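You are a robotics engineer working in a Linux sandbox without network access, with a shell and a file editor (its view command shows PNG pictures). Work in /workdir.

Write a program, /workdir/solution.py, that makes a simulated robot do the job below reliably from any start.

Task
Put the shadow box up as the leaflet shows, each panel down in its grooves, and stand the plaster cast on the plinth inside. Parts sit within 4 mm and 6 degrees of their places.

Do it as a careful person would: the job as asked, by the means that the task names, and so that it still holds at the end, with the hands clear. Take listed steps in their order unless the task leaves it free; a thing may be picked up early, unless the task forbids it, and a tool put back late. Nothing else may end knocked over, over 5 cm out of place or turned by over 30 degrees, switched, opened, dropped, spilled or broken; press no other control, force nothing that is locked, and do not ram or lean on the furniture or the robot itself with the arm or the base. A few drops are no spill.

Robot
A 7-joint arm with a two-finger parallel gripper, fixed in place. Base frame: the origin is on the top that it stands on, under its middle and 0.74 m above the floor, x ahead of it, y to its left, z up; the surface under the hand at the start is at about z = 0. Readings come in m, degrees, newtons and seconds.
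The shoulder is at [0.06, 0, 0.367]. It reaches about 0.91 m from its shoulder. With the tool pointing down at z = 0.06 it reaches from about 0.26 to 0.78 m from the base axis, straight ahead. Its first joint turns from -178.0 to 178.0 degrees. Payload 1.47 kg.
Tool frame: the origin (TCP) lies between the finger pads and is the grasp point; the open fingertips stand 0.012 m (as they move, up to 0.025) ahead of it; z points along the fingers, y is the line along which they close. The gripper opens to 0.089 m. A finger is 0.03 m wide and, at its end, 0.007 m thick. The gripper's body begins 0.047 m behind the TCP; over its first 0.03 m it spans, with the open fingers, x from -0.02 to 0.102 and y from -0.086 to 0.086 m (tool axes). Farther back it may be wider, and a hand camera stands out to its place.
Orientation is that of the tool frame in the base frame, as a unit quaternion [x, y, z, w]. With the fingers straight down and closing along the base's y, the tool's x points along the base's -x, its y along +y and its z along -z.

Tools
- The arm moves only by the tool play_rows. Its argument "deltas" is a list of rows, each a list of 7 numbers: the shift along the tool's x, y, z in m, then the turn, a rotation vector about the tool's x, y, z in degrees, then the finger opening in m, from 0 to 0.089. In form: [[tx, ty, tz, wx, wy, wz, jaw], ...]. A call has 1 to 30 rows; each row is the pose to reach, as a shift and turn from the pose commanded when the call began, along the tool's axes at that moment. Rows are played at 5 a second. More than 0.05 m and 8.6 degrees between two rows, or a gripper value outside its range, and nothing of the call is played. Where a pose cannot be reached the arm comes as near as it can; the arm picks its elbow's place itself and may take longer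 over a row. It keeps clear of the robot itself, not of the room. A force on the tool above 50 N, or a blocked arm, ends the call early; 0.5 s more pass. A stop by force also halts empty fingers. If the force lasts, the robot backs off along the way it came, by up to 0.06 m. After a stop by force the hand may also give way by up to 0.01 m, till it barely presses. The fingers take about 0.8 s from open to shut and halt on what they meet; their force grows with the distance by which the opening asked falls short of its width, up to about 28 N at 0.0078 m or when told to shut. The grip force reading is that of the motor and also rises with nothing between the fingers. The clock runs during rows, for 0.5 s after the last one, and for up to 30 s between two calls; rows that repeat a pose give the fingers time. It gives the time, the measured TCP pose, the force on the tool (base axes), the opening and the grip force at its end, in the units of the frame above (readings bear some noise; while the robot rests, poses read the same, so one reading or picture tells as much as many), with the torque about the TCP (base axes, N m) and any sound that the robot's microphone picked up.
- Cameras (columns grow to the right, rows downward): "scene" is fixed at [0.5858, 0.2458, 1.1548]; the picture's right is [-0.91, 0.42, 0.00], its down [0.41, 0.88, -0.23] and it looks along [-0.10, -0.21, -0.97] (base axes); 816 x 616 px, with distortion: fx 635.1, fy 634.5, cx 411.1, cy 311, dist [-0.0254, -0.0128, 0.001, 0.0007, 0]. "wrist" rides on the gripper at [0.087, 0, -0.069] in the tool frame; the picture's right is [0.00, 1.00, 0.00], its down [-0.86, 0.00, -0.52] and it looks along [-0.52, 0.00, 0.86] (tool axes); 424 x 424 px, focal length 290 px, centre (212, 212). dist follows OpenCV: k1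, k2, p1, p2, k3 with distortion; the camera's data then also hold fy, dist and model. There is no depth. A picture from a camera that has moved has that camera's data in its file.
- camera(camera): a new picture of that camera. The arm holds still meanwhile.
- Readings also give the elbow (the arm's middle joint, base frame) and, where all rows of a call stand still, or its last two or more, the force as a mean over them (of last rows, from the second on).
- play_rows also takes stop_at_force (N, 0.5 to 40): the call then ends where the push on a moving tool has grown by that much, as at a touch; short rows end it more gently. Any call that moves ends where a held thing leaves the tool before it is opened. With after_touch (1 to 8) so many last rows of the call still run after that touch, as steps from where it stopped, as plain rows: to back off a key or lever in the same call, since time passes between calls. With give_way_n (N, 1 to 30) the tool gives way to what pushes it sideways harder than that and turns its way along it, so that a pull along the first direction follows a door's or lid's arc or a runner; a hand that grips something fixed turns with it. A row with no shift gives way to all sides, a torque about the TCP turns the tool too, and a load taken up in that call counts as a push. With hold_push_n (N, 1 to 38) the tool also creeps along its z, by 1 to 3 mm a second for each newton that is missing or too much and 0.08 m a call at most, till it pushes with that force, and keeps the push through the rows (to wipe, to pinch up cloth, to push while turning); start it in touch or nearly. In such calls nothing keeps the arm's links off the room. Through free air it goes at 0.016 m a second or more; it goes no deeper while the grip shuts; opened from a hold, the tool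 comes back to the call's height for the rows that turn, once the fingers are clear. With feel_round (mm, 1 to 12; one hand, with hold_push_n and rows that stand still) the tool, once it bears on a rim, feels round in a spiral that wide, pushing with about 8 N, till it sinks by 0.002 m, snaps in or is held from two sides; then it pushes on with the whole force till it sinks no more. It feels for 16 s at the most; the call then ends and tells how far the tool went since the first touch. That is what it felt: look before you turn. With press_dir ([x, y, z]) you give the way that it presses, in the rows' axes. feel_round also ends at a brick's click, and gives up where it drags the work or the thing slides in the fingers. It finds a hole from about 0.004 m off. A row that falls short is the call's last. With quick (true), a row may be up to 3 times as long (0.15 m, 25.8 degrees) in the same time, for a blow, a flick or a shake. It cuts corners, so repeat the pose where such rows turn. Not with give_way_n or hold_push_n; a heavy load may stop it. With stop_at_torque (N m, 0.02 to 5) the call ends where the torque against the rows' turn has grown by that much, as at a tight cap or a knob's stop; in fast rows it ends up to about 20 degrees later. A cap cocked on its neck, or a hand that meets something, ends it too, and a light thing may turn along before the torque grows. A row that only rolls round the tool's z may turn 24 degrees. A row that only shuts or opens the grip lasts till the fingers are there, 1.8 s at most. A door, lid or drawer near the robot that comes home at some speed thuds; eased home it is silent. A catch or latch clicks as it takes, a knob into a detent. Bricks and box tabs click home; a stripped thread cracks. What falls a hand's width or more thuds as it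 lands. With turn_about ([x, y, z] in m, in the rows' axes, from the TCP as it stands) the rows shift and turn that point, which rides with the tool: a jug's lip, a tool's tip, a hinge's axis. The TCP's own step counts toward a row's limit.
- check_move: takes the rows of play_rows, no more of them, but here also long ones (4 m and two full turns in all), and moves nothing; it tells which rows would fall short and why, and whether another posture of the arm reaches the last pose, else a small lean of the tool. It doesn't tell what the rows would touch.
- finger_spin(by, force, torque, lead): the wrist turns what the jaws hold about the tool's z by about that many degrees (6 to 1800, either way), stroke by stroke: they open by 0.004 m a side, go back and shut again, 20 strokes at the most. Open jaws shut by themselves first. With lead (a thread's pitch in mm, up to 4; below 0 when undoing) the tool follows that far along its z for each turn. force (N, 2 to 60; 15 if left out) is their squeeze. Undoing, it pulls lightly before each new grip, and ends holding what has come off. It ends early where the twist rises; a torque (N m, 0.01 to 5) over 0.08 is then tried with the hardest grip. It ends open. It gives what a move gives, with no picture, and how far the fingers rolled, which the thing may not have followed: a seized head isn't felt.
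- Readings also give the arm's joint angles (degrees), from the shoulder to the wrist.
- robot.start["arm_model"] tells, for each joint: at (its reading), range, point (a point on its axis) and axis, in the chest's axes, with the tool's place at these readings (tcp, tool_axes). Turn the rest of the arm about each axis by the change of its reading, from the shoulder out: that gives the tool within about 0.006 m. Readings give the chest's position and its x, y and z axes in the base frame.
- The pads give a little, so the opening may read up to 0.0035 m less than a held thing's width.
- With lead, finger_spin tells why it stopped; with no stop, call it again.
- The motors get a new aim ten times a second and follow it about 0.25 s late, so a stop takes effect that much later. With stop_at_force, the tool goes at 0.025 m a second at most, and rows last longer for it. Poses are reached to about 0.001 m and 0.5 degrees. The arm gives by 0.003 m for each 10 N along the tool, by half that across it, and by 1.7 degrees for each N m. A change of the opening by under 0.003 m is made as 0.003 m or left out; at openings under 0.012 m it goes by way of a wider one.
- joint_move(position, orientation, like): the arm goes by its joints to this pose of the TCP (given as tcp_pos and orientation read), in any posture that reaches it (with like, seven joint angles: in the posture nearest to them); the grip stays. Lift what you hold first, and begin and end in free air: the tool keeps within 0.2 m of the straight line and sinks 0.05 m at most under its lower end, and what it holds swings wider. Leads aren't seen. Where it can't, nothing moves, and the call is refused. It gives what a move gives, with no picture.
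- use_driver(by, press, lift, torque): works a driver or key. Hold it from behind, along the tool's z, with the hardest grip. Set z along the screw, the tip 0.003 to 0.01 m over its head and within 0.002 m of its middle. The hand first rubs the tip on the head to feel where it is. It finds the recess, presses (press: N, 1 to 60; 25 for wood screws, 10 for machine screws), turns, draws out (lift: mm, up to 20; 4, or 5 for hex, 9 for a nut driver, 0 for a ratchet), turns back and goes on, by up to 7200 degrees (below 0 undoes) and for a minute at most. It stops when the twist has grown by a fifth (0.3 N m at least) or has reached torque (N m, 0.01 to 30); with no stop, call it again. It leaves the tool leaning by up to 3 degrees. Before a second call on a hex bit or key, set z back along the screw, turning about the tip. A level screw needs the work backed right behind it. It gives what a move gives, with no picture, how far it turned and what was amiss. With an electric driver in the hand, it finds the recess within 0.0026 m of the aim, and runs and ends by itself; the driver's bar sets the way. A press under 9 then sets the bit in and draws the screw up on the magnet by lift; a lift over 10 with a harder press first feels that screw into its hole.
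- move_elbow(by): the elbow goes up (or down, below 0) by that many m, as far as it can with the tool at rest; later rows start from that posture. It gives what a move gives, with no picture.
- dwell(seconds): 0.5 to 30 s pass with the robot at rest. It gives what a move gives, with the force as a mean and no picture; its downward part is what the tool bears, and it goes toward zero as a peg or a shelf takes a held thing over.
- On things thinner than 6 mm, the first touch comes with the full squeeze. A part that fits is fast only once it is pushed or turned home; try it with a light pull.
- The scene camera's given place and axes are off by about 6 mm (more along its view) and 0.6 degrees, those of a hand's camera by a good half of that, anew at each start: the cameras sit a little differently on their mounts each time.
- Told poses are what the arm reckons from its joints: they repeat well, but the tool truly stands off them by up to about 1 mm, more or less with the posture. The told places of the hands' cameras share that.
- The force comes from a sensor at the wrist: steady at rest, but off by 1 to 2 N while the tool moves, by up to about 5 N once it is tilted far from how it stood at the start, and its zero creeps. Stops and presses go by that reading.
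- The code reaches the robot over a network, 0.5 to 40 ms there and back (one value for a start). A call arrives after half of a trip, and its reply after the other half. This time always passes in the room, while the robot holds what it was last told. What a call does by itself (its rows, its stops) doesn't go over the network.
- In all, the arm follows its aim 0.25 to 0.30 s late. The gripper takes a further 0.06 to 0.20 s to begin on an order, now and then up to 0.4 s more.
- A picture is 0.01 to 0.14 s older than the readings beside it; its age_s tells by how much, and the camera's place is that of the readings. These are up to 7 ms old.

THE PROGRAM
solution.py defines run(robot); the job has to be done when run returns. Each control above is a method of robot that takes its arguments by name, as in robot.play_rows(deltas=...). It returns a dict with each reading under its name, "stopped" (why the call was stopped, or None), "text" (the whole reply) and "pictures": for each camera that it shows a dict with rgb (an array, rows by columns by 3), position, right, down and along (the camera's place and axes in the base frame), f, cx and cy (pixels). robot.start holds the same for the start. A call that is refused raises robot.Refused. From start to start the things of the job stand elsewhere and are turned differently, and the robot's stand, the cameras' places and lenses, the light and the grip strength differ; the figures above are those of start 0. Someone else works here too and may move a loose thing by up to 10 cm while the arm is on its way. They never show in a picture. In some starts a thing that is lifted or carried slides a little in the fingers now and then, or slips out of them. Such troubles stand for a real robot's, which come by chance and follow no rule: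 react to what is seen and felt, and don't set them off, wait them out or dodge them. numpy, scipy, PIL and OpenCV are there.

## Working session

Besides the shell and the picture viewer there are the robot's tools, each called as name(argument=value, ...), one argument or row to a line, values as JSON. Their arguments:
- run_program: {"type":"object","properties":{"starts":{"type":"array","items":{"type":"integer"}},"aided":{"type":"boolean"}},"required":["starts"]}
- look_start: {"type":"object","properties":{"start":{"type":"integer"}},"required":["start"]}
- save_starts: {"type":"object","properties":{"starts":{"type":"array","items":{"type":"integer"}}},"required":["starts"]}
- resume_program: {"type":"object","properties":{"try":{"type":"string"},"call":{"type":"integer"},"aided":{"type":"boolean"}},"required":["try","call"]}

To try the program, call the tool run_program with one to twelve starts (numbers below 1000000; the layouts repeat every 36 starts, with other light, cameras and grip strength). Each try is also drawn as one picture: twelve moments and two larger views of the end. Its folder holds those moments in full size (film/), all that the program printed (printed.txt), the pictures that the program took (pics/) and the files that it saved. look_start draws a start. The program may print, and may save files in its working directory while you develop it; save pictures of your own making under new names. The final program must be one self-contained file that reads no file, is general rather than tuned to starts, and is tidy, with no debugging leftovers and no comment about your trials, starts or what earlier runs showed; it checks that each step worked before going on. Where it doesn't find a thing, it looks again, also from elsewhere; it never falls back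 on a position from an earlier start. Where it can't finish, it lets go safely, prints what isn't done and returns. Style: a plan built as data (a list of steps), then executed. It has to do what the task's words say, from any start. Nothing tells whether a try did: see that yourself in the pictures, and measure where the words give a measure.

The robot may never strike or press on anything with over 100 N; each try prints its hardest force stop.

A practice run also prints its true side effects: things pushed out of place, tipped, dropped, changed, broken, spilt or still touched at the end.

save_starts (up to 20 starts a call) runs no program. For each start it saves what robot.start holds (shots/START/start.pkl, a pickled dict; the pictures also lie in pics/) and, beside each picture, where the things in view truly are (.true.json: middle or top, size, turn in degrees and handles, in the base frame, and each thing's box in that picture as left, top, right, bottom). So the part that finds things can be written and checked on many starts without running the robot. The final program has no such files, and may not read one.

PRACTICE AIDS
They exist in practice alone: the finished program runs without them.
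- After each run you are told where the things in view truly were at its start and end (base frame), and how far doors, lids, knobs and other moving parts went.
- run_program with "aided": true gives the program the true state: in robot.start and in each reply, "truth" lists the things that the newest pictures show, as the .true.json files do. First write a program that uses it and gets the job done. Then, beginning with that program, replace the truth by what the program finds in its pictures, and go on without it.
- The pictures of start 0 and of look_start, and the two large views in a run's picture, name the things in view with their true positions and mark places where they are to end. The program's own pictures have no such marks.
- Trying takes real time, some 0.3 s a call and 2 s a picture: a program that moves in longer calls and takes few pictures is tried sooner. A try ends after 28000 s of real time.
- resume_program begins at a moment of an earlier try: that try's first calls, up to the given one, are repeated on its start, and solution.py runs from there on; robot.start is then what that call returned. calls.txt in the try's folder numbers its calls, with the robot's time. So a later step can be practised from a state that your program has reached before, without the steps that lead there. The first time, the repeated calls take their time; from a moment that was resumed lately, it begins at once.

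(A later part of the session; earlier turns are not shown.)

```bash
cd /workdir; cat src/40_arm.py src/50_bench.py
```

```text
# ---------------------------------------------------------------- the arm

EASY = 5.0
ELBOW_ROOM = 0.145


class Trouble(Exception):
    """A step didn't work out."""


class Refusal(Trouble):
    """The robot wouldn't make a move."""


class Kinematics:
    """Picks postures with the elbow up and the joints clear of their limits; rear holds the ways in which the wall may lie."""

    def __init__(self, start):
        model = start["arm_model"]
        chest = pose(start["chest position"], np.transpose(start["chest axes"]))
        self.rear = unit(np.array([[-1, -1, 0], [-1, 0, 0], [-1, 1, 0]]))
        self.at = np.radians(model["at"])
        self.limits = np.radians(model["range"]) + np.radians([4, -4])
        self.points = apply(chest, model["point"])
        self.axes = unit(np.array(model["axis"]) @ chest[:3, :3].T)
        self.tool = chest @ pose(model["tcp"], Rotation.from_matrix(np.transpose(model["tool_axes"])).as_matrix())

    def forward(self, joints):
        """The tool's pose, and a point and the direction of each joint's axis."""
        rotation, offset, points, axes = np.eye(3), np.zeros(3), np.empty((7, 3)), np.empty((7, 3))
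        for i, angle in enumerate(joints - self.at):
            points[i], axes[i] = rotation @ self.points[i] + offset, rotation @ self.axes[i]
            rotation = rotation @ cv2.Rodrigues(self.axes[i] * angle)[0]
            offset = points[i] - rotation @ self.points[i]
        return pose(offset, rotation) @ self.tool, points, axes

    def forearm(self, joints):
        """Points along the middle of the forearm, from the wrist to the elbow."""
        _, points, axes = self.forward(joints)
        return np.r_[points[4] - np.arange(0, 0.3, 0.04)[:, None] * axes[4], points[3:4]]

    def descend(self, target, joints):
        scale = np.array([1, 1, 1, 0.3, 0.3, 0.3])
        low, high = self.limits.T
        for _ in range(30):
            frame, points, axes = self.forward(joints)
            miss = scale * np.append(target[:3, 3] - frame[:3, 3], cv2.Rodrigues(target[:3, :3] @ frame[:3, :3].T)[0])
            if miss @ miss < (0.3 * MM) ** 2:
                return joints
            slopes = np.hstack([np.cross(axes, frame[:3, 3] - points), axes]).T * scale[:, None]
            for _ in range(2):
                step = slopes.T @ np.linalg.solve(slopes @ slopes.T + 3e-4 * np.eye(6), miss)
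                slopes[:, (step < 0) & (joints <= low) | (step > 0) & (joints >= high)] = 0
            joints = np.clip(joints + step * min(1, 0.5 / (abs(step).max() + 1e-9)), low, high)
        return None

    def backward(self, joints):
        """How far the elbow goes towards the wall."""
        return (self.rear @ self.forward(joints)[1][3]).max()

    def strain(self, joints):
        """Grows with an elbow that is swung or near the wall, a stretched or folded arm and a wrist that is straight or near its limits."""
        j, backward = np.degrees(joints), self.backward(joints)
        return (max(0, backward - 0.125) / 0.02 + max(0, backward - ELBOW_ROOM) / 0.002
                + abs(j[2]) / 60 + abs(j[4]) / 120 + 4 * (abs(j[4]) > 120) + max(0, -50 - j[1]) / 10
                + max(0, 48 - j[3]) / 12 + max(0, 28 - j[3]) + max(0, j[3] - 163) / 5
                + max(0, abs(j[6]) - 150) / 15 + max(0, -75 - j[5]) / 10 + max(0, 17 - abs(j[5])) / 5)

    def plan(self, *targets):
        """The strain and the joint angles of the easiest posture that reaches all these poses in turn.

        Close to the base the wrist may have to be flipped, so that the hand hangs in under the forearm."""
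        wrist = targets[0][:3, 3] - 0.25 * targets[0][:3, 2] - self.points[0]
        azimuth = heading(wrist)
        roll = wrap(azimuth - heading(targets[0][:3, 1]) - 90)
        seeds = [(0, [azimuth, 10, 0, 115, 0, 55, np.clip(roll, -160, 160)])]
        seeds += [(0.8, [azimuth - swing, 10, swing, 115, 0, 55, roll if abs(roll) < 120 else 150 * np.sign(swing)])
                  for swing in (35, -35)]
        if min(np.hypot(*target[:2, 3]) for target in targets) < 0.32:
            seeds += [(6, [azimuth + 30 * side, -15, -30 * side, 140, 160 * side, -55, wrap(roll + 195 * side)]) for side in (1, -1)]
        best = np.inf, None
        for least, seed in seeds:
            postures = [np.radians(seed)]
            for target in targets:
                if best[0] > least and postures[-1] is not None:
                    postures.append(self.descend(target, postures[-1]))
            if len(postures) > 1 and postures[-1] is not None:
                whirl = np.degrees(np.ptp([joints[4] for joints in postures[1:]]))
                best = min(best, (max(map(self.strain, postures[1:])) + max(0, whirl - 15) / 12, postures[1:]), key=lambda way: way[0])
        return best

    def posture(self, *targets):
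        postures = self.plan(*targets)[1]
        if postures is None:
            raise Trouble("a pose is out of reach")
        return np.degrees(postures[0])


class Arm:
    """Moves the robot and keeps its latest readings."""

    def __init__(self, robot):
        self.robot = robot
        self.state = robot.start
        self.kinematics = Kinematics(robot.start)
        self.jaw = min(robot.start["opening"], 0.089)
        self.mount_error = np.eye(4)
        self.bias = np.zeros(3)
        self.aim = self.tool

    @property
    def tool(self):
        """The tool's pose, reckoned like the places of the camera."""
        return pose(self.state["tcp_pos"] + self.bias, Rotation.from_quat(self.state["orientation"]).as_matrix())

    @property
    def opening(self):
        return self.state["opening"]

    def look(self):
        view = View(self.robot.camera(camera="wrist")["pictures"]["wrist"], self.opening, self.mount_error)
        change = view.tool[:3, 3] - self.tool[:3, 3]
        self.bias, self.aim = self.bias + change, pose(change) @ self.aim
        return view

    def rest(self, seconds=0.5):
        """Waits, and gives the mean force meanwhile."""
        self.state = self.robot.dwell(seconds=seconds)
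        return np.array(self.state.get("mean force", self.state["force"]))

    @property
    def joints(self):
        return np.array(self.state["joint angles"])

    def reach(self, target, joints):
        """Goes to a pose by the joints, through free air; gives the reason if it was stopped."""
        try:
            self.state = self.robot.joint_move(position=(target[:3, 3] - self.bias).tolist(),
                                               orientation=Rotation.from_matrix(target[:3, :3]).as_quat().tolist(),
                                               like=joints.tolist())
        except self.robot.Refused as refusal:
            raise Refusal(f"a move was refused ({refusal})") from None
        self.aim = self.tool if self.state["stopped"] else target
        return self.state["stopped"]

    def swing(self, target, *later):
        """Goes to a pose by the joints, in a posture that also reaches the later poses."""
        return self.reach(target, self.kinematics.posture(target, *later))

    def stages(self, end):
        """Joint angles in short steps towards quite another posture, with the arm held high and the wrist nearly straight."""
        start, azimuth = self.joints, heading(self.tool[:3, 3])
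        marks, stages = [start], []
        if abs(start[2]) > 70:
            marks += [[start[0], 0, start[2], 105, *start[4:]], [wrap(start[0] + start[2]), 0, 0, 105, *start[4:]]]
        for share, side in ((0, start), (0.5, start), (0.5, end), (1, end)):
            between = np.clip(start + share * (end - start), -166, 166)
            marks.append([azimuth, -20, 0, 130, between[4], 20 * np.sign(side[5]), between[6]])
        for last, mark in zip(marks, marks[1:]):
            stages += list(np.linspace(last, mark, int(abs(np.subtract(mark, last))[:4].max() / 65) + 2)[1:])
        return stages

    def play(self, steps, **options):
        """Plays rows and keeps track of the pose that is commanded after them."""
        self.state = self.robot.play_rows(deltas=[[*map(float, step[:3]), *np.degrees(step[3:]).tolist(), float(self.jaw)]
                                                  for step in steps], **options)
        stopped, last = self.state["stopped"], steps[-1]
        if "hold_push_n" in options:
            self.aim = self.tool
        elif not stopped:
            self.aim = twist(untwist(self.aim @ twist(last)))
            if apart(self.aim, self.tool, 8, 4) > 1:
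                stopped, self.aim = "the arm fell short", self.tool
        elif "on the row's line" in stopped:
            self.aim = self.aim @ twist(last * (apply(inv(self.aim), self.tool[:3, 3]) @ last[:3]) / (last[:3] @ last[:3]))
        else:
            self.aim = self.tool
        return stopped

    def glide(self, target, speed=0.15, **options):
        """Goes straight to a pose; gives the reason if it was stopped."""
        step = untwist(inv(self.aim) @ target)
        rows = int(max(np.linalg.norm(step[:3]) / min(speed / 5, 0.045), np.linalg.norm(step[3:]) / (7 * DEG))) + 1
        if rows > 30:
            return self.glide(self.aim @ twist(step / 2), speed, **options) or self.glide(target, speed, **options)
        return self.play(step * np.linspace(0, 1, rows + 1)[1:, None], **options)

    def line(self, target, *later):
        """Poses along the straight way to a pose, with the hand rolling the way that its last joint allows."""
        start, joints = self.aim, self.kinematics.posture(target, *later)
        allowed = heading(target[:3, 3]) - heading(start[:3, 3]) - joints[6] + self.joints[6]
        roll = allowed + wrap(heading(target[:3, 1]) - heading(start[:3, 1]) - allowed)
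        tip = untwist(turn("z", -roll) @ target @ inv(start))[3:]
        way = target[:3, 3] - start[:3, 3]
        count = int(max(np.linalg.norm(way) / 0.025, np.hypot(roll, np.linalg.norm(tip) / DEG) / 7)) + 1
        return [upright(start[:3, 3] + s * way, s * roll) @ twist(np.r_[0, 0, 0, s * tip]) @ pose(axes=start[:3, :3])
                for s in np.linspace(0, 1, count + 1)]

    def rows(self, poses):
        """Poses in short steps through all of these."""
        rows = []
        for last, target in zip([self.aim, *poses], poses):
            step = untwist(inv(last) @ target)
            count = int(max(np.linalg.norm(step[:3]) / 0.035, np.linalg.norm(step[3:]) / (7.5 * DEG))) + 1
            rows += [last @ twist(step * s) for s in np.linspace(0, 1, count + 1)[1:]]
        return rows

    def can_follow(self, poses):
        """Whether the arm can go through these poses from its posture without straining or whirling a joint."""
        joints = np.radians(self.joints)
        for row in self.rows(poses):
            before, joints = joints, self.kinematics.descend(row, joints)
            if joints is None or abs(joints - before).max() > 17 * DEG or self.kinematics.strain(joints) > EASY:
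                return False
        return True

    def follow(self, poses):
        """Goes through a row of poses; gives the reason if it was stopped."""
        rows = self.rows(poses)
        for first in range(0, len(rows), 23):
            stopped = self.play([untwist(inv(self.aim) @ row) for row in rows[first:first + 23]])
            if stopped:
                return stopped
        return None

    def set_jaw(self, opening):
        self.jaw = float(np.clip(opening, 0, 0.089))
        self.play(np.zeros((2, 6)))


# ---------------------------------------------------------------- what stands where

class Thing:
    """Something on the table. Its pose is None while it is missing; step is the step that it has fulfilled."""

    def __init__(self, kind, frame=None):
        self.kind, self.pose, self.step, self.views, self.astray = kind, frame, None, [], False

    @property
    def solid(self):
        return self.kind.shape, self.pose

    @property
    def middle(self):
        return apply(self.pose, self.kind.middle)


def near(kind, frame, place, metres, degrees):
    """Whether a part at this pose sits at that place, in any of the turns that leave it the same."""
    if np.linalg.norm(apply(frame, kind.middle) - apply(place, kind.middle)) > metres:
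        return False
    if len(kind.turns) == len(ROUND):
        return tilt(inv(place) @ frame) < degrees
    return any(np.linalg.norm(untwist(inv(place @ spin) @ frame)[3:]) < degrees * DEG for spin in kind.turns)


class Bench:
    """All that is known of the things on the table."""

    def __init__(self):
        self.floor, self.leaflet = Thing(FLOOR), Thing(LEAFLET)
        self.parts = [Thing(kind) for kind in KIT]
        self.fixtures = [Thing(STAND, np.eye(4))]
        self.boards, self.grey = [], None

    def others(self, *but):
        things = [*self.fixtures, self.leaflet, self.floor, *self.parts]
        return [thing for thing in things if thing.pose is not None and thing not in but]

    def solids(self, *but):
        return [thing.solid for thing in self.others(*but)]

    def obstacles(self, *but):
        return np.concatenate([apply(thing.pose, thing.kind.skin) for thing in self.others(*but)])

    def ground(self, points):
        """The height of the table or board under each point."""
        heights = np.zeros(len(points))
        for frame, half in self.boards:
            heights[(abs(apply(inv(frame), points)[:, :2]) < half).all(1)] = BOARD_TOP
        return heights

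    def on_table(self, points):
        """Which points lie among the things that stand on the table, and so surely over it."""
        outlines = [apply(frame, np.c_[rectangle(*2 * half), np.zeros(4)]) for frame, half in self.boards]
        outlines += [apply(thing.pose, thing.kind.shape.corners) for thing in (self.floor, self.fixtures[0])]
        sides = ConvexHull(np.concatenate(outlines)[:, :2]).equations
        return (points[..., :2] @ sides[:, :2].T + sides[:, 2]).max(-1) < 0

    def built(self):
        return [part for part in self.parts if part.step]

    def undone(self):
        return [step for step in PLAN if all(part.step is not step for part in self.parts)]

    def move_floor(self, frame):
        for part in self.built():
            part.pose = frame @ inv(self.floor.pose) @ part.pose
        self.floor.pose = frame

    def identify(self, thing, views, leeway, ways):
        """Fits a thing to the views in each of these turns, which look alike, and gives the best fit."""
        if thing.kind in PANELS and tilt(thing.pose) < 5:
            leeway = leeway * [1, 1, 0.05, 0.5, 0.1, 1]
        axes = upright(thing.middle, heading(thing.pose[:3, 0]))
        return max((fit(views, [(thing.kind.shape, thing.pose @ way)], leeway, self.solids(thing), axes) for way in ways),
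                   key=lambda result: result.score)

    def calibrate(self, views):
        """Fits the floor and the camera's seat on the hand together, beginning from several seats."""
        mount_error, outcomes = views[0].mount_error, []
        for x, y in itertools.product((-4 * MM, 0, 4 * MM), repeat=2):
            mount_error[:] = shift(x, y)
            result = fit(views, [self.floor.solid], spread((5, 5, 0.3), (0.03, 0.03, 2)),
                         mount_leeway=spread((2.5, 2.5, 5), (0.4, 0.4, 0.4)), widths=(6, 4, 2.5, 1.5, 0.9, 0.6))
            outcomes.append((result, mount_error.copy()))
        result, mount_error[:] = max(outcomes, key=lambda outcome: outcome[0].score)
        trace("cal", result, mount_error, [round(outcome[0].share, 2) for outcome in outcomes])
        self.floor.pose = result.pose
        self.floor.pose = self.identify(self.floor, views, spread((1, 1, 0.05), (0.02, 0.02, 0.3)), FLOOR.twins).pose

    def find(self, finder, thing, spots, fallen=False):
        """Searches for a missing thing and notes its pose if it shows."""
        kind = thing.kind
        ways = kind.rests + kind.falls if fallen else kind.rests
        frame, merit = finder.locate(kind, ways, spots, 2.0 if fallen else 0.6)
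        trace("find", kind.name, float(merit), frame)
        if merit < 0.35:
            return
        thing.pose = frame
        if kind in PANELS and not fallen:
            thing.pose = upright((*frame[:2, 3], kind.rests[0][0][2, 3]), heading(frame[:3, 0]))
        if kind is FLOOR:
            thing.pose = upright((*frame[:2, 3], FLOOR_TOP), heading(frame[:3, 0]))
            thing.pose = self.identify(thing, finder.views, spread((5, 5, 0.1), (0.02, 0.02, 2)), kind.twins).pose
        elif kind is not LEAFLET:
            ends = [pose(2 * kind.middle) @ turn("x", 180) @ way for way in kind.twins if kind in POSTS and tilt(frame) > 40]
            result = self.identify(thing, finder.views, spread((3, 3, 3), (3, 2, 3)), kind.twins + ends)
            trace("   fit", result, result.pose)
            thing.pose = result.pose if result.share > 0.35 and (not fallen or finder.free(kind, result.pose[None])[0]) else None
        if thing.pose is not None and kind in PANELS and thing.pose[2, 2] < 0:
            thing.pose = thing.pose @ pose(2 * kind.middle) @ turn("x", 180)
        if thing.pose is not None:
            finder.add(thing.solid)
            thing.views, thing.astray = finder.views if fallen else [], fallen

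    def add_fixtures(self, finder, kind):
        """Notes the holders of the panels, the blocks under the roof or the rack of the posts, once those have been found."""
        fixtures = []
        standing = [part for part in self.parts if part.pose is not None]
        for part in standing:
            if kind is WHITE_PANEL and part.kind in PANELS or kind is part.kind is ROOF:
                ground = upright(part.middle * [1, 1, 0], heading(part.pose[:3, 0]))
                fixtures += [Thing(BLOCK if kind is ROOF else HOLDER, ground @ shift(side * part.kind.skin[:, 0].max())) for side in (-0.6, 0.6)]
        feet = np.array([part.middle * [1, 1, 0] for part in standing if part.kind in POSTS])
        if kind is CORNER_POST and len(feet) == 4:
            fixtures.append(Thing(RACK, upright(feet.mean(0), heading(np.linalg.svd(feet - feet.mean(0))[2][0]))))
        for fixture in fixtures:
            self.fixtures.append(fixture)
            finder.add(fixture.solid)

    def find_boards(self, finder):
        ticks = np.arange(-1, 1, 0.005)
        points = np.stack(np.meshgrid(ticks, ticks, [BOARD_TOP]), -1).reshape(-1, 3)
        votes = np.zeros(len(points))
        for scan in finder.scans:
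            scan.prepare(BOARD)
            votes += scan.coloured(points) * (np.linalg.norm(points - scan.view.camera[:3, 3], axis=1) < 0.9)
        blue = cv2.morphologyEx(np.uint8(votes > 0).reshape(len(ticks), -1), cv2.MORPH_OPEN, np.ones((3, 3)))
        blue = cv2.morphologyEx(blue, cv2.MORPH_CLOSE, np.ones((9, 9)))
        for outline in sorted(cv2.findContours(blue, cv2.RETR_EXTERNAL, cv2.CHAIN_APPROX_SIMPLE)[0], key=cv2.contourArea)[-2:]:
            middle, size, yaw = cv2.minAreaRect(np.float32(ticks[outline]))
            self.boards.append((upright((*middle, 0), yaw), np.array(size) / 2))
            trace("board", *self.boards[-1])

    def take_stock(self, views):
        """Finds the parts as they are laid out."""
        finder = Finder(views, self.grey, self.solids())
        self.find(finder, self.leaflet, spots_near(self.floor.middle, 0.65))
        for part in self.parts:
            self.find(finder, part, spots_near(self.floor.middle, 0.62))
            self.add_fixtures(finder, part.kind)
        self.find_boards(finder)

    def review(self, views, spots):
        """Checks the parts that may have moved against new views, and searches these spots for all that are missing."""
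        for part in self.parts:
            if part.pose is not None and (not part.step or part.kind is CAST):
                result = fit(views, [part.solid], spread((2, 2, 1), (0.5, 0.5, 1)), self.solids(part))
                trace("review", part.kind.name, result, inv(part.pose) @ result.pose)
                if result.sought > 18 and result.share < 0.35:
                    part.pose = part.step = None
        finder = Finder(views, self.grey, self.solids())
        for part in self.parts:
            if part.pose is None:
                self.find(finder, part, spots, fallen=True)
                self.judge(part)

    def judge(self, part):
        """Notes which step a part fulfils as it stands, if any, and gives that step."""
        part.step = None
        if part.pose is not None:
            part.step = next((step for step in self.undone() if step.kind is part.kind
                              and near(part.kind, part.pose, self.floor.pose @ step.place, 4 * MM, 6)), None)
        if part.step:
            part.pose, part.views = self.floor.pose @ part.step.place, []
        return part.step
```

```bash
cd /workdir; cat src/60_planner.py; cat dev.py; cat ev.sh tf.sh cfg.sh drops.py t4.py
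```

```text
# ---------------------------------------------------------------- choosing grips and ways

def approach(tool, distance):
    """The pose from which the hand comes to this one: from above, and the last of the way along the fingers."""
    along = min(distance, 0.065)
    return shift(z=distance - along) @ tool @ shift(z=-along)


def squared(part):
    """The part's pose as the jaws will take it: a round part's y is level."""
    if part.kind not in (PLINTH, CAST):
        return part.pose
    z = part.pose[:3, 2]
    y = unit(np.cross(UP, z)) if tilt(part.pose) > 6 else unit(np.cross(z, [1, 0, 0]))
    return pose(part.pose[:3, 3], np.c_[np.cross(y, z), y, z])


def level(tool, middle, most):
    """Turns a grip about the part's middle till the jaws close level, if that takes at most so many degrees."""
    roll = np.degrees(np.arcsin(tool[2, 1]))
    if abs(roll) > most:
        return tool
    axis = unit(np.cross(tool[:3, 1], UP))
    return pose(middle) @ twist(np.r_[0, 0, 0, -roll * DEG * axis]) @ pose(-middle) @ tool


def room(solids, obstacles):
    """How far the obstacle points keep from the solids, up to 3 cm."""
    least = 0.03
    for shape, frame in solids:
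        low, high = shape.bounds()
        points = apply(inv(frame), obstacles)
        least = shape.distance(points[((points > low - least) & (points < high + least)).all(1)]).min(initial=least)
    return least


def settled(kind, frame):
    """The pose with the same axes in which a thing rests on the table at the origin."""
    frame = pose(axes=frame[:3, :3]) @ pose(-kind.middle)
    return shift(z=-apply(frame, kind.skin)[:, 2].min()) @ frame


class Grip:
    """A hold on a particular part, with the opening to come in with."""

    def __init__(self, part, hold, gap):
        self.part, self.hold, self.opening = part, hold, min(hold.span + 2 * gap, 0.089)

    def tool(self):
        kind = self.part.kind
        return level(squared(self.part) @ self.hold.way_in, self.part.middle, 0 if kind in PANELS else 20 if kind in (*POSTS, CAST) else 6)


class Planner:
    def __init__(self, arm, bench):
        self.arm, self.bench = arm, bench
        self.failed = []

    def awkwardness(self, tool, opening, obstacles, rise=0.11, most_strain=EASY, most_dip=0.0):
        """The cost of bringing the tool to this pose; infinite if it can't be done."""
        hand = hand_shape(round(opening, 3))
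        corners = apply(tool, hand.corners)
        dip = max(0, (self.bench.ground(corners) + 0.5 * MM - corners[:, 2]).max())
        if tool[2, 2] > -0.4 or dip > most_dip:
            return np.inf
        nearby, least = obstacles[np.linalg.norm(obstacles[:, :2] - tool[:2, 3], axis=1) < 0.3], np.inf
        for back in (0, 0.015, 0.03, 0.05, 0.075, 0.11):
            least = min(least, room([(hand, approach(tool, back))], nearby))
            if least < 0.7 * MM:
                return np.inf
        strain, postures = self.arm.kinematics.plan(approach(tool, rise), tool)
        if strain > most_strain:
            return np.inf
        forearm = self.arm.kinematics.forearm(postures[-1])
        if min(forearm[:, 2].min(), cdist(forearm, obstacles[np.hypot(*obstacles[:, :2].T) > 0.13]).min()) < 0.075:
            return np.inf
        return strain + 3 * max(0, 1 - least / 0.012) ** 2 + 1.5 * dip / MM

    def rate(self, part, hold, obstacles):
        """The cost of taking a part like this, with the fingers coming in closer to it where there is little room."""
        for extra, gap in enumerate((part.kind.gap, (part.kind.gap + 2.5 * MM) / 2, 2.5 * MM)):
            grip = Grip(part, hold, gap)
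            tool = grip.tool()
            cost = self.awkwardness(tool, grip.opening, obstacles, most_dip=3 * MM * (part.kind is RAIL)) + extra * 0.7
            if np.isfinite(cost):
                break
        if np.isfinite(cost) and (room([(hand_shape(round(grip.opening, 3)), hold.way_in)], part.kind.skin) < 0.5 * MM
                                  or room([(bite_shape(grip.opening, hold.width), tool)], obstacles) < 0):
            cost = np.inf
        return cost + 4 * sum(apart(other, tool, 15, 25) < 1 for other in self.failed), grip

    def goal(self, step, part, in_hand, opening, known=None):
        """The cheapest of the turns in which the part may go to its place; a post may be parked there turned wrongly."""
        obstacles, known = self.bench.obstacles(part), {} if known is None else known
        ways = [(0, spin) for spin in step.kind.turns] + [(8 if tilt(part.pose) < 40 else 2, spin) for spin in step.kind.twins[1:] if step.kind in POSTS]
        least, best = np.inf, step.place
        for cost, spin in ways:
            if cost < least - 0.2:
                tool = self.bench.floor.pose @ step.place @ spin @ inv(in_hand)
                key = opening, *np.round(tool, 4).flat
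                if key not in known:
                    known[key] = self.awkwardness(tool, opening, obstacles, max(0.11, step.kind.entry + 0.035), 2 * EASY)
                if cost + known[key] < least:
                    least, best = cost + known[key], step.place @ spin
        return least, best

    def choose(self, step, parts):
        """The easiest grip on one of these parts for a step, if there is any."""
        least, best = np.inf, None
        for part in parts:
            obstacles, known = self.bench.obstacles(part), {}
            for hold in step.kind.holds:
                if hold.cost > least - 0.2:
                    break
                cost, grip = self.rate(part, hold, obstacles)
                cost += hold.cost
                if cost < least - 0.2 and hold.direct:
                    cost += self.goal(step, part, inv(hold.on_part), grip.opening, known)[0]
                if cost < least - 0.2:
                    least, best = cost, grip
        trace("choose", float(least), best and best.hold.way_in, best and best.opening, best and best.hold.direct)
        return best

    def berth(self, part, stance, opening, needs):
        """A free place nearby where a part can be set down in this stance and one tool pose of each group reached."""
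        bench, here = self.bench, self.arm.tool[:3, 3]
        obstacles = bench.obstacles(part)
        flat = cKDTree(obstacles[:, :2])
        footprint = np.unique(np.round(apply(stance, part.kind.skin) * [1, 1, 0] / 0.012), axis=0) * 0.012
        spots = spots_near(here, 0.5)[::7]
        spots = spots[abs(np.hypot(*spots.T) - 0.48) < 0.17]
        places = []
        for yaw in range(0, 360, 20):
            points = np.c_[spots, np.zeros(len(spots))][:, None] + apply(turn("z", yaw), footprint)
            clearance = np.minimum(flat.query(points[..., :2], distance_upper_bound=0.08)[0].min(1), 0.08)
            ground = bench.ground(points.reshape(-1, 3)).reshape(len(spots), -1)
            for i in np.nonzero((clearance > 0.02) & bench.on_table(points).all(1) & (np.ptp(ground, axis=1) == 0))[0]:
                place = upright((*spots[i], ground[i, 0]), yaw) @ stance
                twisting = abs(wrap(heading((place @ needs[0][0])[:3, 1]) - heading(self.arm.tool[:3, 1])))
                places.append((5 * np.linalg.norm(spots[i] - here[:2]) + 20 * (0.08 - clearance[i]) + twisting / 150, place))
        least, best = np.inf, None
        for cost, place in sorted(places, key=lambda way: way[0])[:900:3]:
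            for tools in needs:
                if cost < least - 0.3:
                    cost += min(self.awkwardness(place @ tool, opening, obstacles) for tool in tools)
            if cost < least - 0.3:
                least, best = cost, place
        trace("berth", float(least), best, len(places))
        if best is None:
            raise Trouble(f"there is no room to set the {part.kind.name} down")
        return best

    def clearing(self, part):
        """A short way along which a part can be dragged so that it has more room, and the tool's pose on top of it."""
        bench, (shape, frame) = self.bench, part.solid
        skin, obstacles = apply(frame, part.kind.skin), bench.obstacles(part)
        beside = obstacles[obstacles[:, 2] > skin[:, 2].min() + 5 * MM]
        grips = [Grip(part, hold, part.kind.gap) for hold in part.kind.holds[:40]]
        hands = [(hand_shape(round(grip.opening, 3)), grip.tool()) for grip in grips if grip.tool()[2, 2] < -0.4][:6]
        nearby = obstacles[np.linalg.norm(obstacles - part.middle, axis=1) < 0.35]
        now, ways = room([part.solid], beside), []
        for length, way in itertools.product((0.025, 0.045, 0.07, 0.1), (turn("z", yaw)[:3, 0] for yaw in range(0, 360, 20))):
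            rooms = [room([(shape, pose(share * length * way) @ frame)], beside) for share in (0.15, 0.4, 0.7, 1)]
            if min(rooms) > min(now, 4 * MM) - MM and bench.on_table(part.middle + length * way):
                for_hand = max((room([(hand, pose(length * way) @ tool)], nearby) for hand, tool in hands), default=0)
                ways.append((min(for_hand, 0.015) + 0.5 * rooms[-1] + 0.2 * rooms[1] - 0.1 * length, length * way))
        extent = (part.kind.skin[:, 0].max() - 0.015) * frame[:3, 0]
        pads = np.c_[rectangle(0.03, 0.014), np.full(4, fingertip(0))]
        for lean, (_, way) in itertools.product((0, 20, 35, 50), sorted(ways, key=lambda way: -way[0])[:6]):
            leaning, options = twist(np.r_[0, 0, 0, lean * DEG * unit(np.cross(UP, way))]), []
            for share, yaw in itertools.product((0, 0.5, -0.5, 0.9, -0.9), range(0, 360, 30)):
                tool, spot = leaning @ hand_pose((0, 0, 0), yaw), part.middle + share * extent
                tips = apply(tool, pads)
                spot[2] = skin[np.hypot(*(skin - spot)[:, :2].T) < 0.012, 2].max(initial=spot[2])
                tool = pose(spot - tips[tips[:, 2] < tips[:, 2].min() + 2 * MM].mean(0)) @ tool
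                cost = self.awkwardness(tool, 0, obstacles)
                if np.isfinite(cost):
                    options.append((cost + self.awkwardness(pose(way) @ tool, 0, obstacles) + 2 * abs(share), tool))
            cost, tool = min(options, key=lambda option: option[0], default=(np.inf, None))
            if np.isfinite(cost):
                return tool, way
        part.pose = None
        raise Trouble(f"there is no way to take the {part.kind.name}")

    def route(self, poses, held, in_hand):
        """Raises the poses of a straight way for the held part as far as the things in between ask."""
        target = poses[-1].copy()
        obstacles, hand = self.bench.obstacles(held), hand_shape(round(self.arm.opening, 3))
        heights = []
        for tool in poses:
            tool[2, 3] = min(poses[0][2, 3], target[2, 3]) if tool is not poses[0] else tool[2, 3]
            nearby = obstacles[np.linalg.norm(obstacles[:, :2] - tool[:2, 3], axis=1) < 0.3]
            tool[2, 3] += max(0, 0.04 - apply(tool @ in_hand, held.kind.skin)[:, 2].min())
            while tool[2, 3] < 0.5 and room([(hand, tool), *((held.kind.shape, shift(z=-sag) @ tool @ in_hand) for sag in (0, 0.02))],
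                                            nearby) < 0.025:
                tool[2, 3] += 0.01
            heights.append(tool[2, 3])
        heights = maximum_filter1d(heights, 3)
        heights[-1] = max(heights[-1], target[2, 3])
        for tool, height in zip(poses, np.minimum(np.maximum.accumulate(heights), np.maximum.accumulate(heights[::-1])[::-1])):
            tool[2, 3] = height
        return poses + [target]


import glob,pickle,sys,os
exec(''.join(open(f).read() for f in sorted(glob.glob('/workdir/src/*.py'))))
from mont import mont
np.set_printoptions(precision=2,suppress=True,linewidth=160)
def load(f,me,o=0.089):
    return View(pickle.load(open(f,'rb'))['pictures']['wrist'],o,me)
def show(T): 
    return '(%.2f %.2f %.2f | yaw %.2f tilt %.2f)'%(*(T[:3,3]*1000),heading(T[:3,0]),tilt(T))
def overlay(view,items,scale=2,others=(),crop=None,gamma=0.7):
    im=(255*(np.clip(view.image,0,255)[...,::-1]/255.)**gamma).astype(np.uint8)
    im=cv2.resize(im,None,fx=scale,fy=scale,interpolation=cv2.INTER_CUBIC)
    for sh,T in items:
        e=Edges(view,sh,T,[o for o in others if o[1] is not T],4.0)
        if not len(e.points): continue
        pk,m=e.match(np.zeros(len(e.points)),0.6)
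        for p,mm in zip(e.pixels,m):
            cv2.circle(im,tuple(np.rint(((p+0.5)*scale-0.5)*8).astype(int)),6,(0,255,0) if mm>0.4 else (0,0,255),-1,cv2.LINE_AA,3)
    if crop is not None:
        x0,y0,x1,y1=[int(c*scale) for c in crop]; im=im[y0:y1,x0:x1]
    return im
def edge_report(views,shape,T,others=(),width=1.5):
    """mean miss per edge, in mm, along the outward directions of the shape frame"""
    out={}
    for v in views:
        e=Edges(v,shape,T,others,5.0)
        if not len(e.points): continue
        off,J=e.linearise(np.eye(4),T); pk,m=e.match(off,width)
        for i in range(len(m)):
            if m[i]>0.3: out.setdefault(e.ids[i],[]).append((J[i,:3],pk[i]-off[i],e.local[i]))
    return out
def fit_dims(make,x0,views,T,leeway,others=(),widths=(2.5,1.5,1,0.7,0.6),sig=3.0):
    """make(x)->shape ; Gauss-Newton on dims (mm) and pose"""
    x=np.array(x0,float)
    for w in widths:
      for it in range(3):
        rows=[];ys=[];ws=[]
        sh=make(x); alts=[make(x+0.002*np.eye(len(x))[k]) for k in range(len(x))]
        for v in views:
            e=Edges(v,sh,T,others,max(4,round(3*w)))
            if not len(e.points): continue
            eye=apply(inv(T),v.camera[:3,3]); P=sh.edges(eye)[0]
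            off,J=e.linearise(np.eye(4),T); pk,m=e.match(off,w)
            cols=[]
            for a in alts:
                Q=a.edges(eye)[0]; idx=cKDTree(Q).query(apply(inv(T),e.points))[1]; d=(Q[idx]-apply(inv(T),e.points))/0.002
                d[np.linalg.norm(d,axis=1)>0.003]=0
                cols.append((J[:,:3]*d).sum(1))
            rows.append(np.c_[J[:,:6],np.array(cols).T]); ys.append(pk-off); ws.append(m*e.weights/0.5)
        A=np.concatenate(rows);y=np.concatenate(ys);W=np.concatenate(ws)
        H=A.T@(A*W[:,None])+np.diag(np.r_[leeway,np.full(len(x),sig)]**-2.)
        s=np.linalg.solve(H,A.T@(W*y)); T=T@twist(s); x=x+s[6:]
    return x,T,np.sqrt(np.diag(np.linalg.inv(H)))[6:]
U=spread((1,1,1),(1,1,1))
def loadv(f,me=None):
    d=pickle.load(open(f,'rb')); return View(d['pictures']['wrist'],d['opening'],d['me'] if me is None else me)
def trace(*a): pass
KN={k.name:k for k in (FLOOR,CORNER_POST,END_POST,PLINTH,CAST,BACK_PANEL,RED_PANEL,WHITE_PANEL,RAIL,ROOF,STAND,RACK,HOLDER,BLOCK,LEAFLET)}
def V(run,n,me=None):
    run="%03d_*"%run if isinstance(run,int) else "%03d_start%d"%run
    f=glob.glob(f'/workdir/runs/{run}/v{n:03d}.pkl')[0]
    d=pickle.load(open(f,'rb')); p=dict(d['pic']); p['rgb']=cv2.imdecode(p['png'],1)
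    v=View(p,d['opening'],d['me'] if me is None else me); v.d=d
    v.parts=[(KN[n],(v.tool@d['in_hand'] if h else T),s,h) for n,T,s,h in d['parts']]
    return v
def dataset(run,s):
    me=pickle.load(open(f'/workdir/runs/{run:03d}_start{s}/me.pkl','rb'))
    return [V((run,s),n,me) for n in range(10)]
def true_parts(s):
    from tr import truth
    T=truth(s%36); out=[]
    back=[np.array(t['centre']) for t in T if t['name']=='back panel'][0]
    for t in T:
        c=np.array(t['centre'])
        k={'stage floor':FLOOR,'corner post':CORNER_POST,'end post':END_POST,'back panel':BACK_PANEL,'tie rail':RAIL,'roof shade':ROOF,'turning plinth':PLINTH,'plaster cast':CAST}.get(t['name'])
        if t['name']=='side panel': k=RED_PANEL if np.linalg.norm(c-back)<0.13 else WHITE_PANEL
        if k is None: continue
        top=k.skin[:,2].max()+(0.009 if k is FLOOR else 0)
        out.append((k,upright(c,t['yaw'])@shift(z=t['size'][2]/2-top),t['tilt']))
    return out
SETS=[37,39,40,41,44,48,50,53,56,59,62,69]

def LOG(run):
    f=open(glob.glob('/workdir/runs/%03d_start%d/log.pkl'%run)[0],'rb'); out=[]
    while True:
        try: out.append(pickle.load(f))
        except EOFError: return out
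def joint_dims(make,x0,groups,leeway,widths=(2.5,1.5,1.0,0.7,0.7),sig=1.0):
    """groups: [(views,T,others)], shared dims"""
    x=np.array(x0,float); Ts=[g[1] for g in groups]; n=len(x); G=len(groups)
    for w in widths:
      for it in range(2):
        H=np.diag(np.r_[np.tile(leeway,G),np.broadcast_to(sig,n)]**-2.); b=np.zeros(len(H)); b[6*G:]=-(x-x0)/np.broadcast_to(sig,n)**2
        sh=make(x); alts=[make(x+0.002*np.eye(n)[k]) for k in range(n)]; sh_=[]
        for g,(views,_,others) in enumerate(groups):
          T=Ts[g]; a_=b_=0
          for v in views:
            e=Edges(v,sh,T,others,max(4,round(3*w)))
            if not len(e.points): continue
            eye=apply(inv(T),v.camera[:3,3]); L=apply(inv(T),e.points)
            off,J=e.linearise(np.eye(4),T); pk,m=e.match(off,w); a_+=(m*e.weights).sum(); b_+=e.weights.sum()
            A=np.zeros((len(off),len(H))); A[:,6*g:6*g+6]=J[:,:6]
            for k,a in enumerate(alts):
                Q=a.edges(eye)[0]; d=(Q[cKDTree(Q).query(L)[1]]-L)/0.002; d[np.linalg.norm(d,axis=1)>0.003]=0
                A[:,6*G+k]=(J[:,:3]*d).sum(1)
            W=m*e.weights/0.5; H+=A.T@(A*W[:,None]); b+=A.T@(W*(pk-off))
          sh_.append(a_/max(b_,1e-9))
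        s=np.linalg.solve(H,b); x=x+s[6*G:]; Ts=[T@twist(s[6*g:6*g+6]) for g,T in enumerate(Ts)]
    return x,Ts,np.array(sh_)
def vnums(run,step,tag):
    t=open('/workdir/runs/%03d_start%d/trace.txt'%run).read().split('== '+step)[1].split('\n== ')[0]
    return sorted({int(l.split()[1][1:]) for l in t.split('\n') if ' '+tag+':' in l})
class _R: pass
def job_at(run,n):
    from tr import start
    r=_R(); r.start=start(0); v=V(run,n); j=Job(r); b=j.bench; b.parts=[]; b.fixtures=[]; b.grey=v.d['grey']; b.boards=v.d.get('boards',[]); j.arm.mount_error[:]=v.mount_error
    for k,T,s,h in v.parts:
        if k is FLOOR: b.floor.pose=T
        elif k is LEAFLET: b.leaflet.pose=T
        elif k in KIT: b.parts.append(Thing(k,T))
        else: b.fixtures.append(Thing(k,T))
    for p in b.parts: b.judge(p)
    for k in set(KIT):
        b.parts+=[Thing(k) for _ in range(KIT.count(k)-sum(p.kind is k for p in b.parts))]
    return j,v
def lastv(run): return len(glob.glob('/workdir/runs/%03d_start%d/v*.pkl'%run))-1
#!/bin/sh
# ev.sh run : unusual events
for d in /workdir/runs/$(printf %03d $1)_start*; do echo "# $(basename $d) blocked:$(grep 'down:' $d/trace.txt | awk -F'[][]' '{split($2,a," "); if (a[3]>3 && $0 ~ /True/) n++} END{print n+0}')"; grep -n "SHORT\|REFUSED\|unwind\|SLID\|LOST\|WIDER\|drag\| met:\|^[a-z]" $d/trace.txt | cut -c1-${2:-90}; done
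#!/bin/sh
# tf.sh run start from-pattern [lines]
sed -n "/$3/,\$p" /workdir/runs/$(printf %03d $1)_start$2/trace.txt | grep -v "review\|built\|still\|held:\|^==" | cut -c1-150 | head -${4:-40}
#!/bin/sh
# cfg.sh "DROPS dict" RESUME STOP LIMIT
cd /workdir; printf "\nDROPS=$1\nRESUME=${2:-None}\nSTOP='${3:-none}'\nLIMIT=${4:-5}\n" > tmp/cfg.py; ./mk.sh drops.py tmp/cfg.py

import time
_R=np.random.default_rng(int(time.time()))
_D=[0]; _S=[0]
def snap(job,tag):
    pic=job.arm.robot.camera(camera='scene'); _S[0]+=1
    cv2.imwrite('s%02d_%s.png'%(_S[0],tag),np.asarray(pic['pictures']['scene']['rgb'])[...,::-1])
    pickle.dump(pic.get('truth'),open('s%02d.pkl'%_S[0],'wb'))
_seat=Job.seat
def _drop_seat(job,step):
    if DROPS.get(step.name,0)<=0: return _seat(job,step)
    DROPS[step.name]-=1; arm,p=job.arm,job.held; _TRIES[0]=0
    _,place=job.planner.goal(step,p,job.in_hand,job.grip.opening)
    tg=shift(z=step.kind.entry+0.038)@job.bench.floor.pose@place@inv(job.in_hand)
    if abs(arm.kinematics.posture(tg)[4])>120: return _seat(job,step)
    rows,last=[],arm.aim
    for target in job.planner.route(arm.line(tg),p,job.in_hand):
        st=untwist(inv(last)@target); c=int(max(np.linalg.norm(st[:3])/0.035,np.linalg.norm(st[3:])/(7.5*DEG)))+1
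        rows+=[last@twist(st*s) for s in np.linspace(0,1,c+1)[1:]]; last=target
    n=int(_R.integers(0,len(rows))); k=max(0,n-15)
    if k: arm.follow(rows[:k])
    steps=[untwist(inv(arm.aim)@r) for r in rows[k:n+3]]; w=job.grip.hold.width+0.008
    arm.state=arm.robot.play_rows(deltas=[[*map(float,s[:3]),*np.degrees(s[3:]).tolist(),0.0 if i+k<n else w] for i,s in enumerate(steps)]); arm.aim=arm.tool
    arm.set_jaw(w); arm.set_jaw(0); print('DROP',step.name,n,len(rows),arm.opening)
    job.check_hold(); _seat(job,step)
Job.seat=_drop_seat
_TRIES=[0]; _tackle=Job.tackle; _LAST=[None]
class Enough(Exception): pass
def _t(job,step):
    if step is not _LAST[0]: _TRIES[0]=0
    _LAST[0]=step; _TRIES[0]+=1
    if _TRIES[0]>LIMIT or step.name==STOP: raise Enough()
    _tackle(job,step)
Job.tackle=_t
_review=Bench.review
def _rv(b,views,spots):
    _review(b,views,spots); snap(_JOB[0],'review')
Bench.review=_rv
KN={k.name:k for k in (FLOOR,CORNER_POST,END_POST,PLINTH,CAST,BACK_PANEL,RED_PANEL,WHITE_PANEL,RAIL,ROOF,STAND,RACK,HOLDER,BLOCK,LEAFLET)}
def run(robot):
    job=Job(robot); b=job.bench
    if RESUME:
        d=pickle.load(open('/workdir/runs/%s/v%03d.pkl'%RESUME,'rb')); b.parts=[]; b.fixtures=[]; b.grey=d['grey']; b.boards=d['boards']; job.arm.mount_error[:]=d['me']
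        for n,T,s,h in d['parts']:
            k=KN[n]
            if k is FLOOR: b.floor.pose=T
            elif k is LEAFLET: b.leaflet.pose=T
            elif k in KIT: b.parts.append(Thing(k,None if h else T))
            else: b.fixtures.append(Thing(k,T))
        for p in b.parts: b.judge(p)
        for k in set(KIT): b.parts+=[Thing(k) for _ in range(KIT.count(k)-sum(p.kind is k for p in b.parts))]
        b.parts.sort(key=lambda p:KIT.index(p.kind)); job.arm.look()
        if job.arm.opening>0.002 and robot.start['gripper_force']>5 and any(h for *_,h in d['parts']):
            p=next(p for p in b.parts if p.pose is None); job.in_hand=d['in_hand']; job.arm.jaw=0; p.pose=job.origin=job.arm.tool@job.in_hand
            job.grip=Grip(p,min(p.kind.holds,key=lambda h:apart(inv(h.on_part),job.in_hand,10,10)),p.kind.gap)
            try: job.seat(b.undone()[0])
            except Trouble as e: print(e)
    else: job.survey()
    try: job.work()
    except (Enough,Trouble): print('enough at',_LAST[0].name)
    job.move(job.aloft(shift(z=0.04)@job.arm.aim))
from dev import *
import time
class R: pass
from tr import start
st=start(0); r=R(); r.start=st
arm=Arm(r)
for s in map(int,sys.argv[1:]):
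    P=true_parts(s); b=Bench(); b.parts=[]
    for k,T,t in P:
        if k is FLOOR: b.floor.pose=T
        else:
            if k is CAST and t>45: T=None
            b.parts.append(Thing(k,T))
    class F:
        def add(s,x): pass
    b.add_fixtures(F(),WHITE_PANEL); b.add_fixtures(F(),CORNER_POST)
    u=[p.middle for p in b.parts if p.kind is BACK_PANEL][0]-np.mean([p.middle for p in b.parts if p.kind in POSTS],0); n=45*round((heading(u)-90)/45)
    arm.kinematics.rear=-turn('z',n)[None,:3,0] if os.environ.get('W','1')=='1' else np.zeros((1,3))
    pl=Planner(arm,b); out=[]; t0=time.time()
    import dev
    for step in PLAN:
        L=[]; dev.trace=lambda *a:L.append(a)
        try:
            g=pl.choose(step,[p for p in b.parts if p.kind is step.kind and not p.step and p.pose is not None]); out.append('%.1f%s'%(L[-1][1],'n' if g.opening<g.hold.width+0.007 else '')); g.part.pose=b.floor.pose@step.place; g.part.step=step
        except (Trouble,AttributeError) as e: out.append('XX')
    print(s,n,' '.join(out),'%.0fs'%(time.time()-t0))
```

```bash
cd /workdir; ./tf.sh 46 282 "front left post" 60 | head -70; grep -n "==" runs/046_start282/trace.txt | head -30
```

```text
  t136 v21 choose: 0.0050 [ 0. 0. -20. 180. 0. 0.] 0.0400 True
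  t145 v22 pick: share 0.92 sup 75 [ 1.03 -0.73 0.37 0.19 -0.01 0.4 ]
  t148 v23 pick: share 0.94 sup 192 [-0.33 0.09 -0.63 -0.02 -0.37 0.1 ]
  t153 v23 grip: 0.0240 [-0.1, 0.2, 0.4]
  t155 v23 lift: 0.0240 0.3000
  t162 v24 TRUTH: end post [-1.28 -0.82 -0.26] 0
  t162 v24 slid: share 0.74 sup 114 [-0.07 1.19 0.13 0.71 0.1 0.23] 39 39 [39, 14, 13, 13, 16, 6, 12]
  t168 v24 down: [-0.06  0.3  11.43] [-0.3, 0.2, -0.2] True
  t171 v25 TRUTH: end post [-1.33 -1.22  3.14] 0
  t171 v25 slid: share 0.75 sup 114 [-0.2 -0.06 3. -0.07 -0.06 -0.05] 41 20 [41, 18, 14, 16, 6, 6, 7]
  t178 v25 down: [ 0.35  1.01 -0.13] [-0.1, 1.0, 0.8] True
  t181 v26 pick: share 0.82 sup 86 [-0.01 -0.17 0.1 0.03 0.04 0.29]
  t181 v26 choose: 3.8688 [ 0. 0. -20. -110.4 -110.4 -29.58] 0.0400 True
  t188 v27 pick: share 0.88 sup 48 [ 0.72 -0.17 -1.45 -0.14 -0.1 0.9 ]
  t191 v28 pick: share 0.85 sup 98 [ 0.04 -0.05 0.32 -0.06 0.24 -0.07]
  t196 v28 grip: 0.0240 [0.3, 0.6, -0.1]
  t197 v28 lift: 0.0240 0.2000
  t197 v28 JOINTS:
  t208 v29 TRUTH: end post [-14.77  -0.53  26.69] 0
  t208 v29 slid: share 0.40 sup 82 [-2.28 0.73 -0.26 0.04 2.27 -0.16] 0 0 [-5, -8, -8, -10, 1, -6, -3]
  t211 v29 down: [ 0.97 -0.32 42.15] [-0.7, 0.7, 1.1] True
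  t213 v30 TRUTH: end post [-12.24  -2.16  24.98] 1
  t213 v30 slid: share 0.45 sup 68 [-2.05 -0.12 3.14 0.05 1.26 0.17] 3 3 [3, -8, -5, -4, -11, -5, 0]
  t217 v30 down: [-0.75 -0.16 37.87] [-1.3, 0.9, 1.8] True
  t219 v31 TRUTH: end post [-10.78  -1.83  22.35] 2
  t219 v31 slid: share 0.48 sup 68 [-0.99 -0.07 1.17 -0.01 0.14 0.1 ] 6 6 [6, -5, -5, -7, -13, -9, 6]
  t223 v31 down: [ 0.21 -0.36 36.62] [-0.8, 1.0, 1.1] True
  t224 v32 TRUTH: end post [-10.3   -1.52  20.67] 2
  t224 v32 slid: share 0.48 sup 80 [-0.98 0.25 2.63 0.28 0.04 -0. ] 6 4 [6, -5, 1, 8, -1, 1, -5]
  t224 v32 REPLAN: [ 0.88 -3.39 -9.26 3.42 0.36 0.07]
  t228 v33 TRUTH: end post [-9.26 -1.56 17.88] 2
  t228 v33 slid: share 0.46 sup 84 [-0.73 0.43 1.15 0.39 -0.02 0.23] 5 5 [5, -4, -6, -10, -4, -8, -8]
  t232 v33 down: [-0.34 -0.53 32.29] [-1.4, 0.6, 1.2] True
  t233 v34 TRUTH: end post [-7.51 -1.97 16.21] 2
  t233 v34 slid: share 0.49 sup 69 [-0.33 -0.46 0.48 -0.33 0.27 -0.17] 6 5 [6, -4, -8, -6, -10, -11, -11]
  t238 v34 down: [ 0.74 -0.1  31.4 ] [-1.3, 0.6, 1.5] True
  t239 v35 TRUTH: end post [-6.75 -2.24 15.7 ] 1
  t239 v35 slid: share 0.48 sup 101 [ 16.83 -1.95 -25.34 -1.03 4.85 -1.98] 8 4 [4, -3, 4, 8, 3, -5, 4]
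  t239 v35 REPLAN: [-2.32 2.72 27.97 5.09 -1.73 1.33]
  t242 v36 TRUTH: end post [-26.38  -1.93  37.92] 5
  t242 v36 slid: share 0.50 sup 97 [-3.55 1.58 1.33 0.14 -0.59 0.14] 9 9 [9, -6, -13, -5, -8, -7, -10]
  t246 v36 down: [ 1.   -1.29 40.83] [-0.8, 0.3, -0.3] True
  t248 v37 TRUTH: end post [-15.99  -2.65  19.9 ] 7
  t248 v37 slid: share 0.51 sup 104 [-0.21 -0.48 17.76 0.04 3.39 0.37] 11 5 [7, -6, -4, 11, -9, -2, -6]
  t248 v37 REPLAN: [ 0.95 1.72 -19.2 2.8 0.29 -0.47]
  t248 v37 JOINTS:
  t254 v38 TRUTH: end post [-17.61  -2.51   1.26] 10
  t254 v38 slid: share 0.53 sup 92 [-2.95 0.02 1.27 0.25 -2.51 0.33] 12 3 [12, 0, -5, 1, -3, -7, -9]
  t259 v38 down: [ 0.6   0.32 18.83] [-0.8, 0.3, 1.2] True
  t261 v39 TRUTH: end post [-11.06  -1.69  -4.29] 7
  t261 v39 slid: share 0.50 sup 99 [ 3.04 -0.27 -4.89 0.08 1.59 0.16] 10 -5 [10, -2, -4, 5, -7, -11, -10]
  t267 v39 down: [-0.27 -0.64 19.4 ] [-1.0, 0.7, 1.1] True
  t269 v40 TRUTH: end post [-13.6   -1.22  -4.76] 9
  t269 v40 slid: share 0.48 sup 74 [-0.71 0.42 -3.62 -0.38 -2.46 -0.09] 6 3 [6, -8, 3, 2, -6, -6, -2]
  t274 v40 down: [ 0.66 -0.26 17.94] [-0.8, 0.7, 1.1] True
front right post: the end post doesn't go into its place
  t290 v40 set down: [-5.59  0.54 15.35]
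  t293 v40 choose: 3.9185 [ 0. 0. -20. -0. -158. -0.] 0.0400 True
  t293 v40 unwind: [-148.   -56.6  108.5   82.5   31.6   81.6  102.3] [-15.17   5.35  -4.22 126.95 -21.56  29.67  46.66]
  t309 v41 pick: share 0.34 sup 56 [-10.33 1. 0.18 0.97 -1.34 85.16]
30:== back left post
44:== back right post
64:== front left post
83:== front right post
151:== front right post
153:== front right post
159:== front right post
170:== front right post
180:== front right post
190:== front right post
205:== front right post
221:== plinth
235:== plaster cast
250:== back panel
264:== red panel
278:== white panel
294:== left tie rail
309:== right tie rail
324:== roof shade
```

```bash
cd /workdir; ./tf.sh 46 286 "plaster cast" 30; cat runs/046_start276/trace.txt | head
```

```text
  t258 v32 choose: inf None None None
  t258 v32 drag: [ 77.72 310.87 124.55 90. 155.88 0. ] [-35.   -60.62   0.  ]
  t269 v33 pick: share 0.95 sup 67 [ 2.28 -6.06 -1.23 0.28 0.09 -0.7 ]
  t281 v34 pick: share 0.16 sup 101 [-4.3 -1.13 -0.25 -6.04 1.62 0.93]
plaster cast: the cast isn't where it was
  t287 v37 find: cast 1.0980 [-103.2 221.1 17.23 94.5 -3.42 6.53]
  t287 v37    fit: share 0.58 sup 96 [-102.87 224.45 19.22 94.28 -2.98 6.89]
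  t287 v37 choose: 14.6531 [ -5. 0. -45. 127.28 0. 127.28] 0.0610 False
  t287 v37 REFUSED: [-104.74 264.1 269.89 -128.08 122.18 4.75]
plaster cast: the arm was stopped: the arm fell short
  t307 v37 choose: 14.7947 [ -5. 0. -45. 0. 90. 0.] 0.0610 False
  t307 v37 REFUSED: [-104.74 264.1 269.89 -122.08 -127.98 -4.53]
plaster cast: the arm was stopped: the arm fell short
  t310 v37 choose: 18.6531 [ -5. 0. -45. 127.28 0. 127.28] 0.0610 False
  t310 v37 REFUSED: [-104.74 264.1 269.89 -128.08 122.18 4.75]
plaster cast: the arm was stopped: the arm fell short
  t314 v37 choose: 18.7947 [ -5. 0. -45. 0. 90. 0.] 0.0610 False
  t314 v37 REFUSED: [-104.74 264.1 269.89 -122.08 -127.98 -4.53]
plaster cast: the arm was stopped: the arm fell short
  t317 v37 choose: 22.6531 [ -5. 0. -45. 127.28 0. 127.28] 0.0610 False
  t317 v37 REFUSED: [-104.74 264.1 269.89 -128.08 122.18 4.75]
plaster cast: the arm was stopped: the arm fell short
  t319 v37 choose: 22.7947 [ -5. 0. -45. 0. 90. 0.] 0.0610 False
  t319 v37 REFUSED: [-104.74 264.1 269.89 -122.08 -127.98 -4.53]
plaster cast: the arm was stopped: the arm fell short
  t322 v37 choose: 26.6531 [ -5. 0. -45. 127.28 0. 127.28] 0.0610 False
  t322 v37 REFUSED: [-104.74 264.1 269.89 -128.08 122.18 4.75]
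plaster cast: the arm was stopped: the arm fell short
  t324 v37 choose: 26.7947 [ -5. 0. -45. 0. 90. 0.] 0.0610 False
  t324 v37 REFUSED: [-104.74 264.1 269.89 -122.08 -127.98 -4.53]
  t8 v2 find: stage floor 1.0873 [ 276.51 -128.08 20.68 1.8 1.11 157.78]
stopped: a move was refused (it found no way there; nothing moved)
not done: back left post
not done: back right post
not done: front left post
not done: front right post
not done: plinth
not done: plaster cast
not done: back panel
not done: red panel
```

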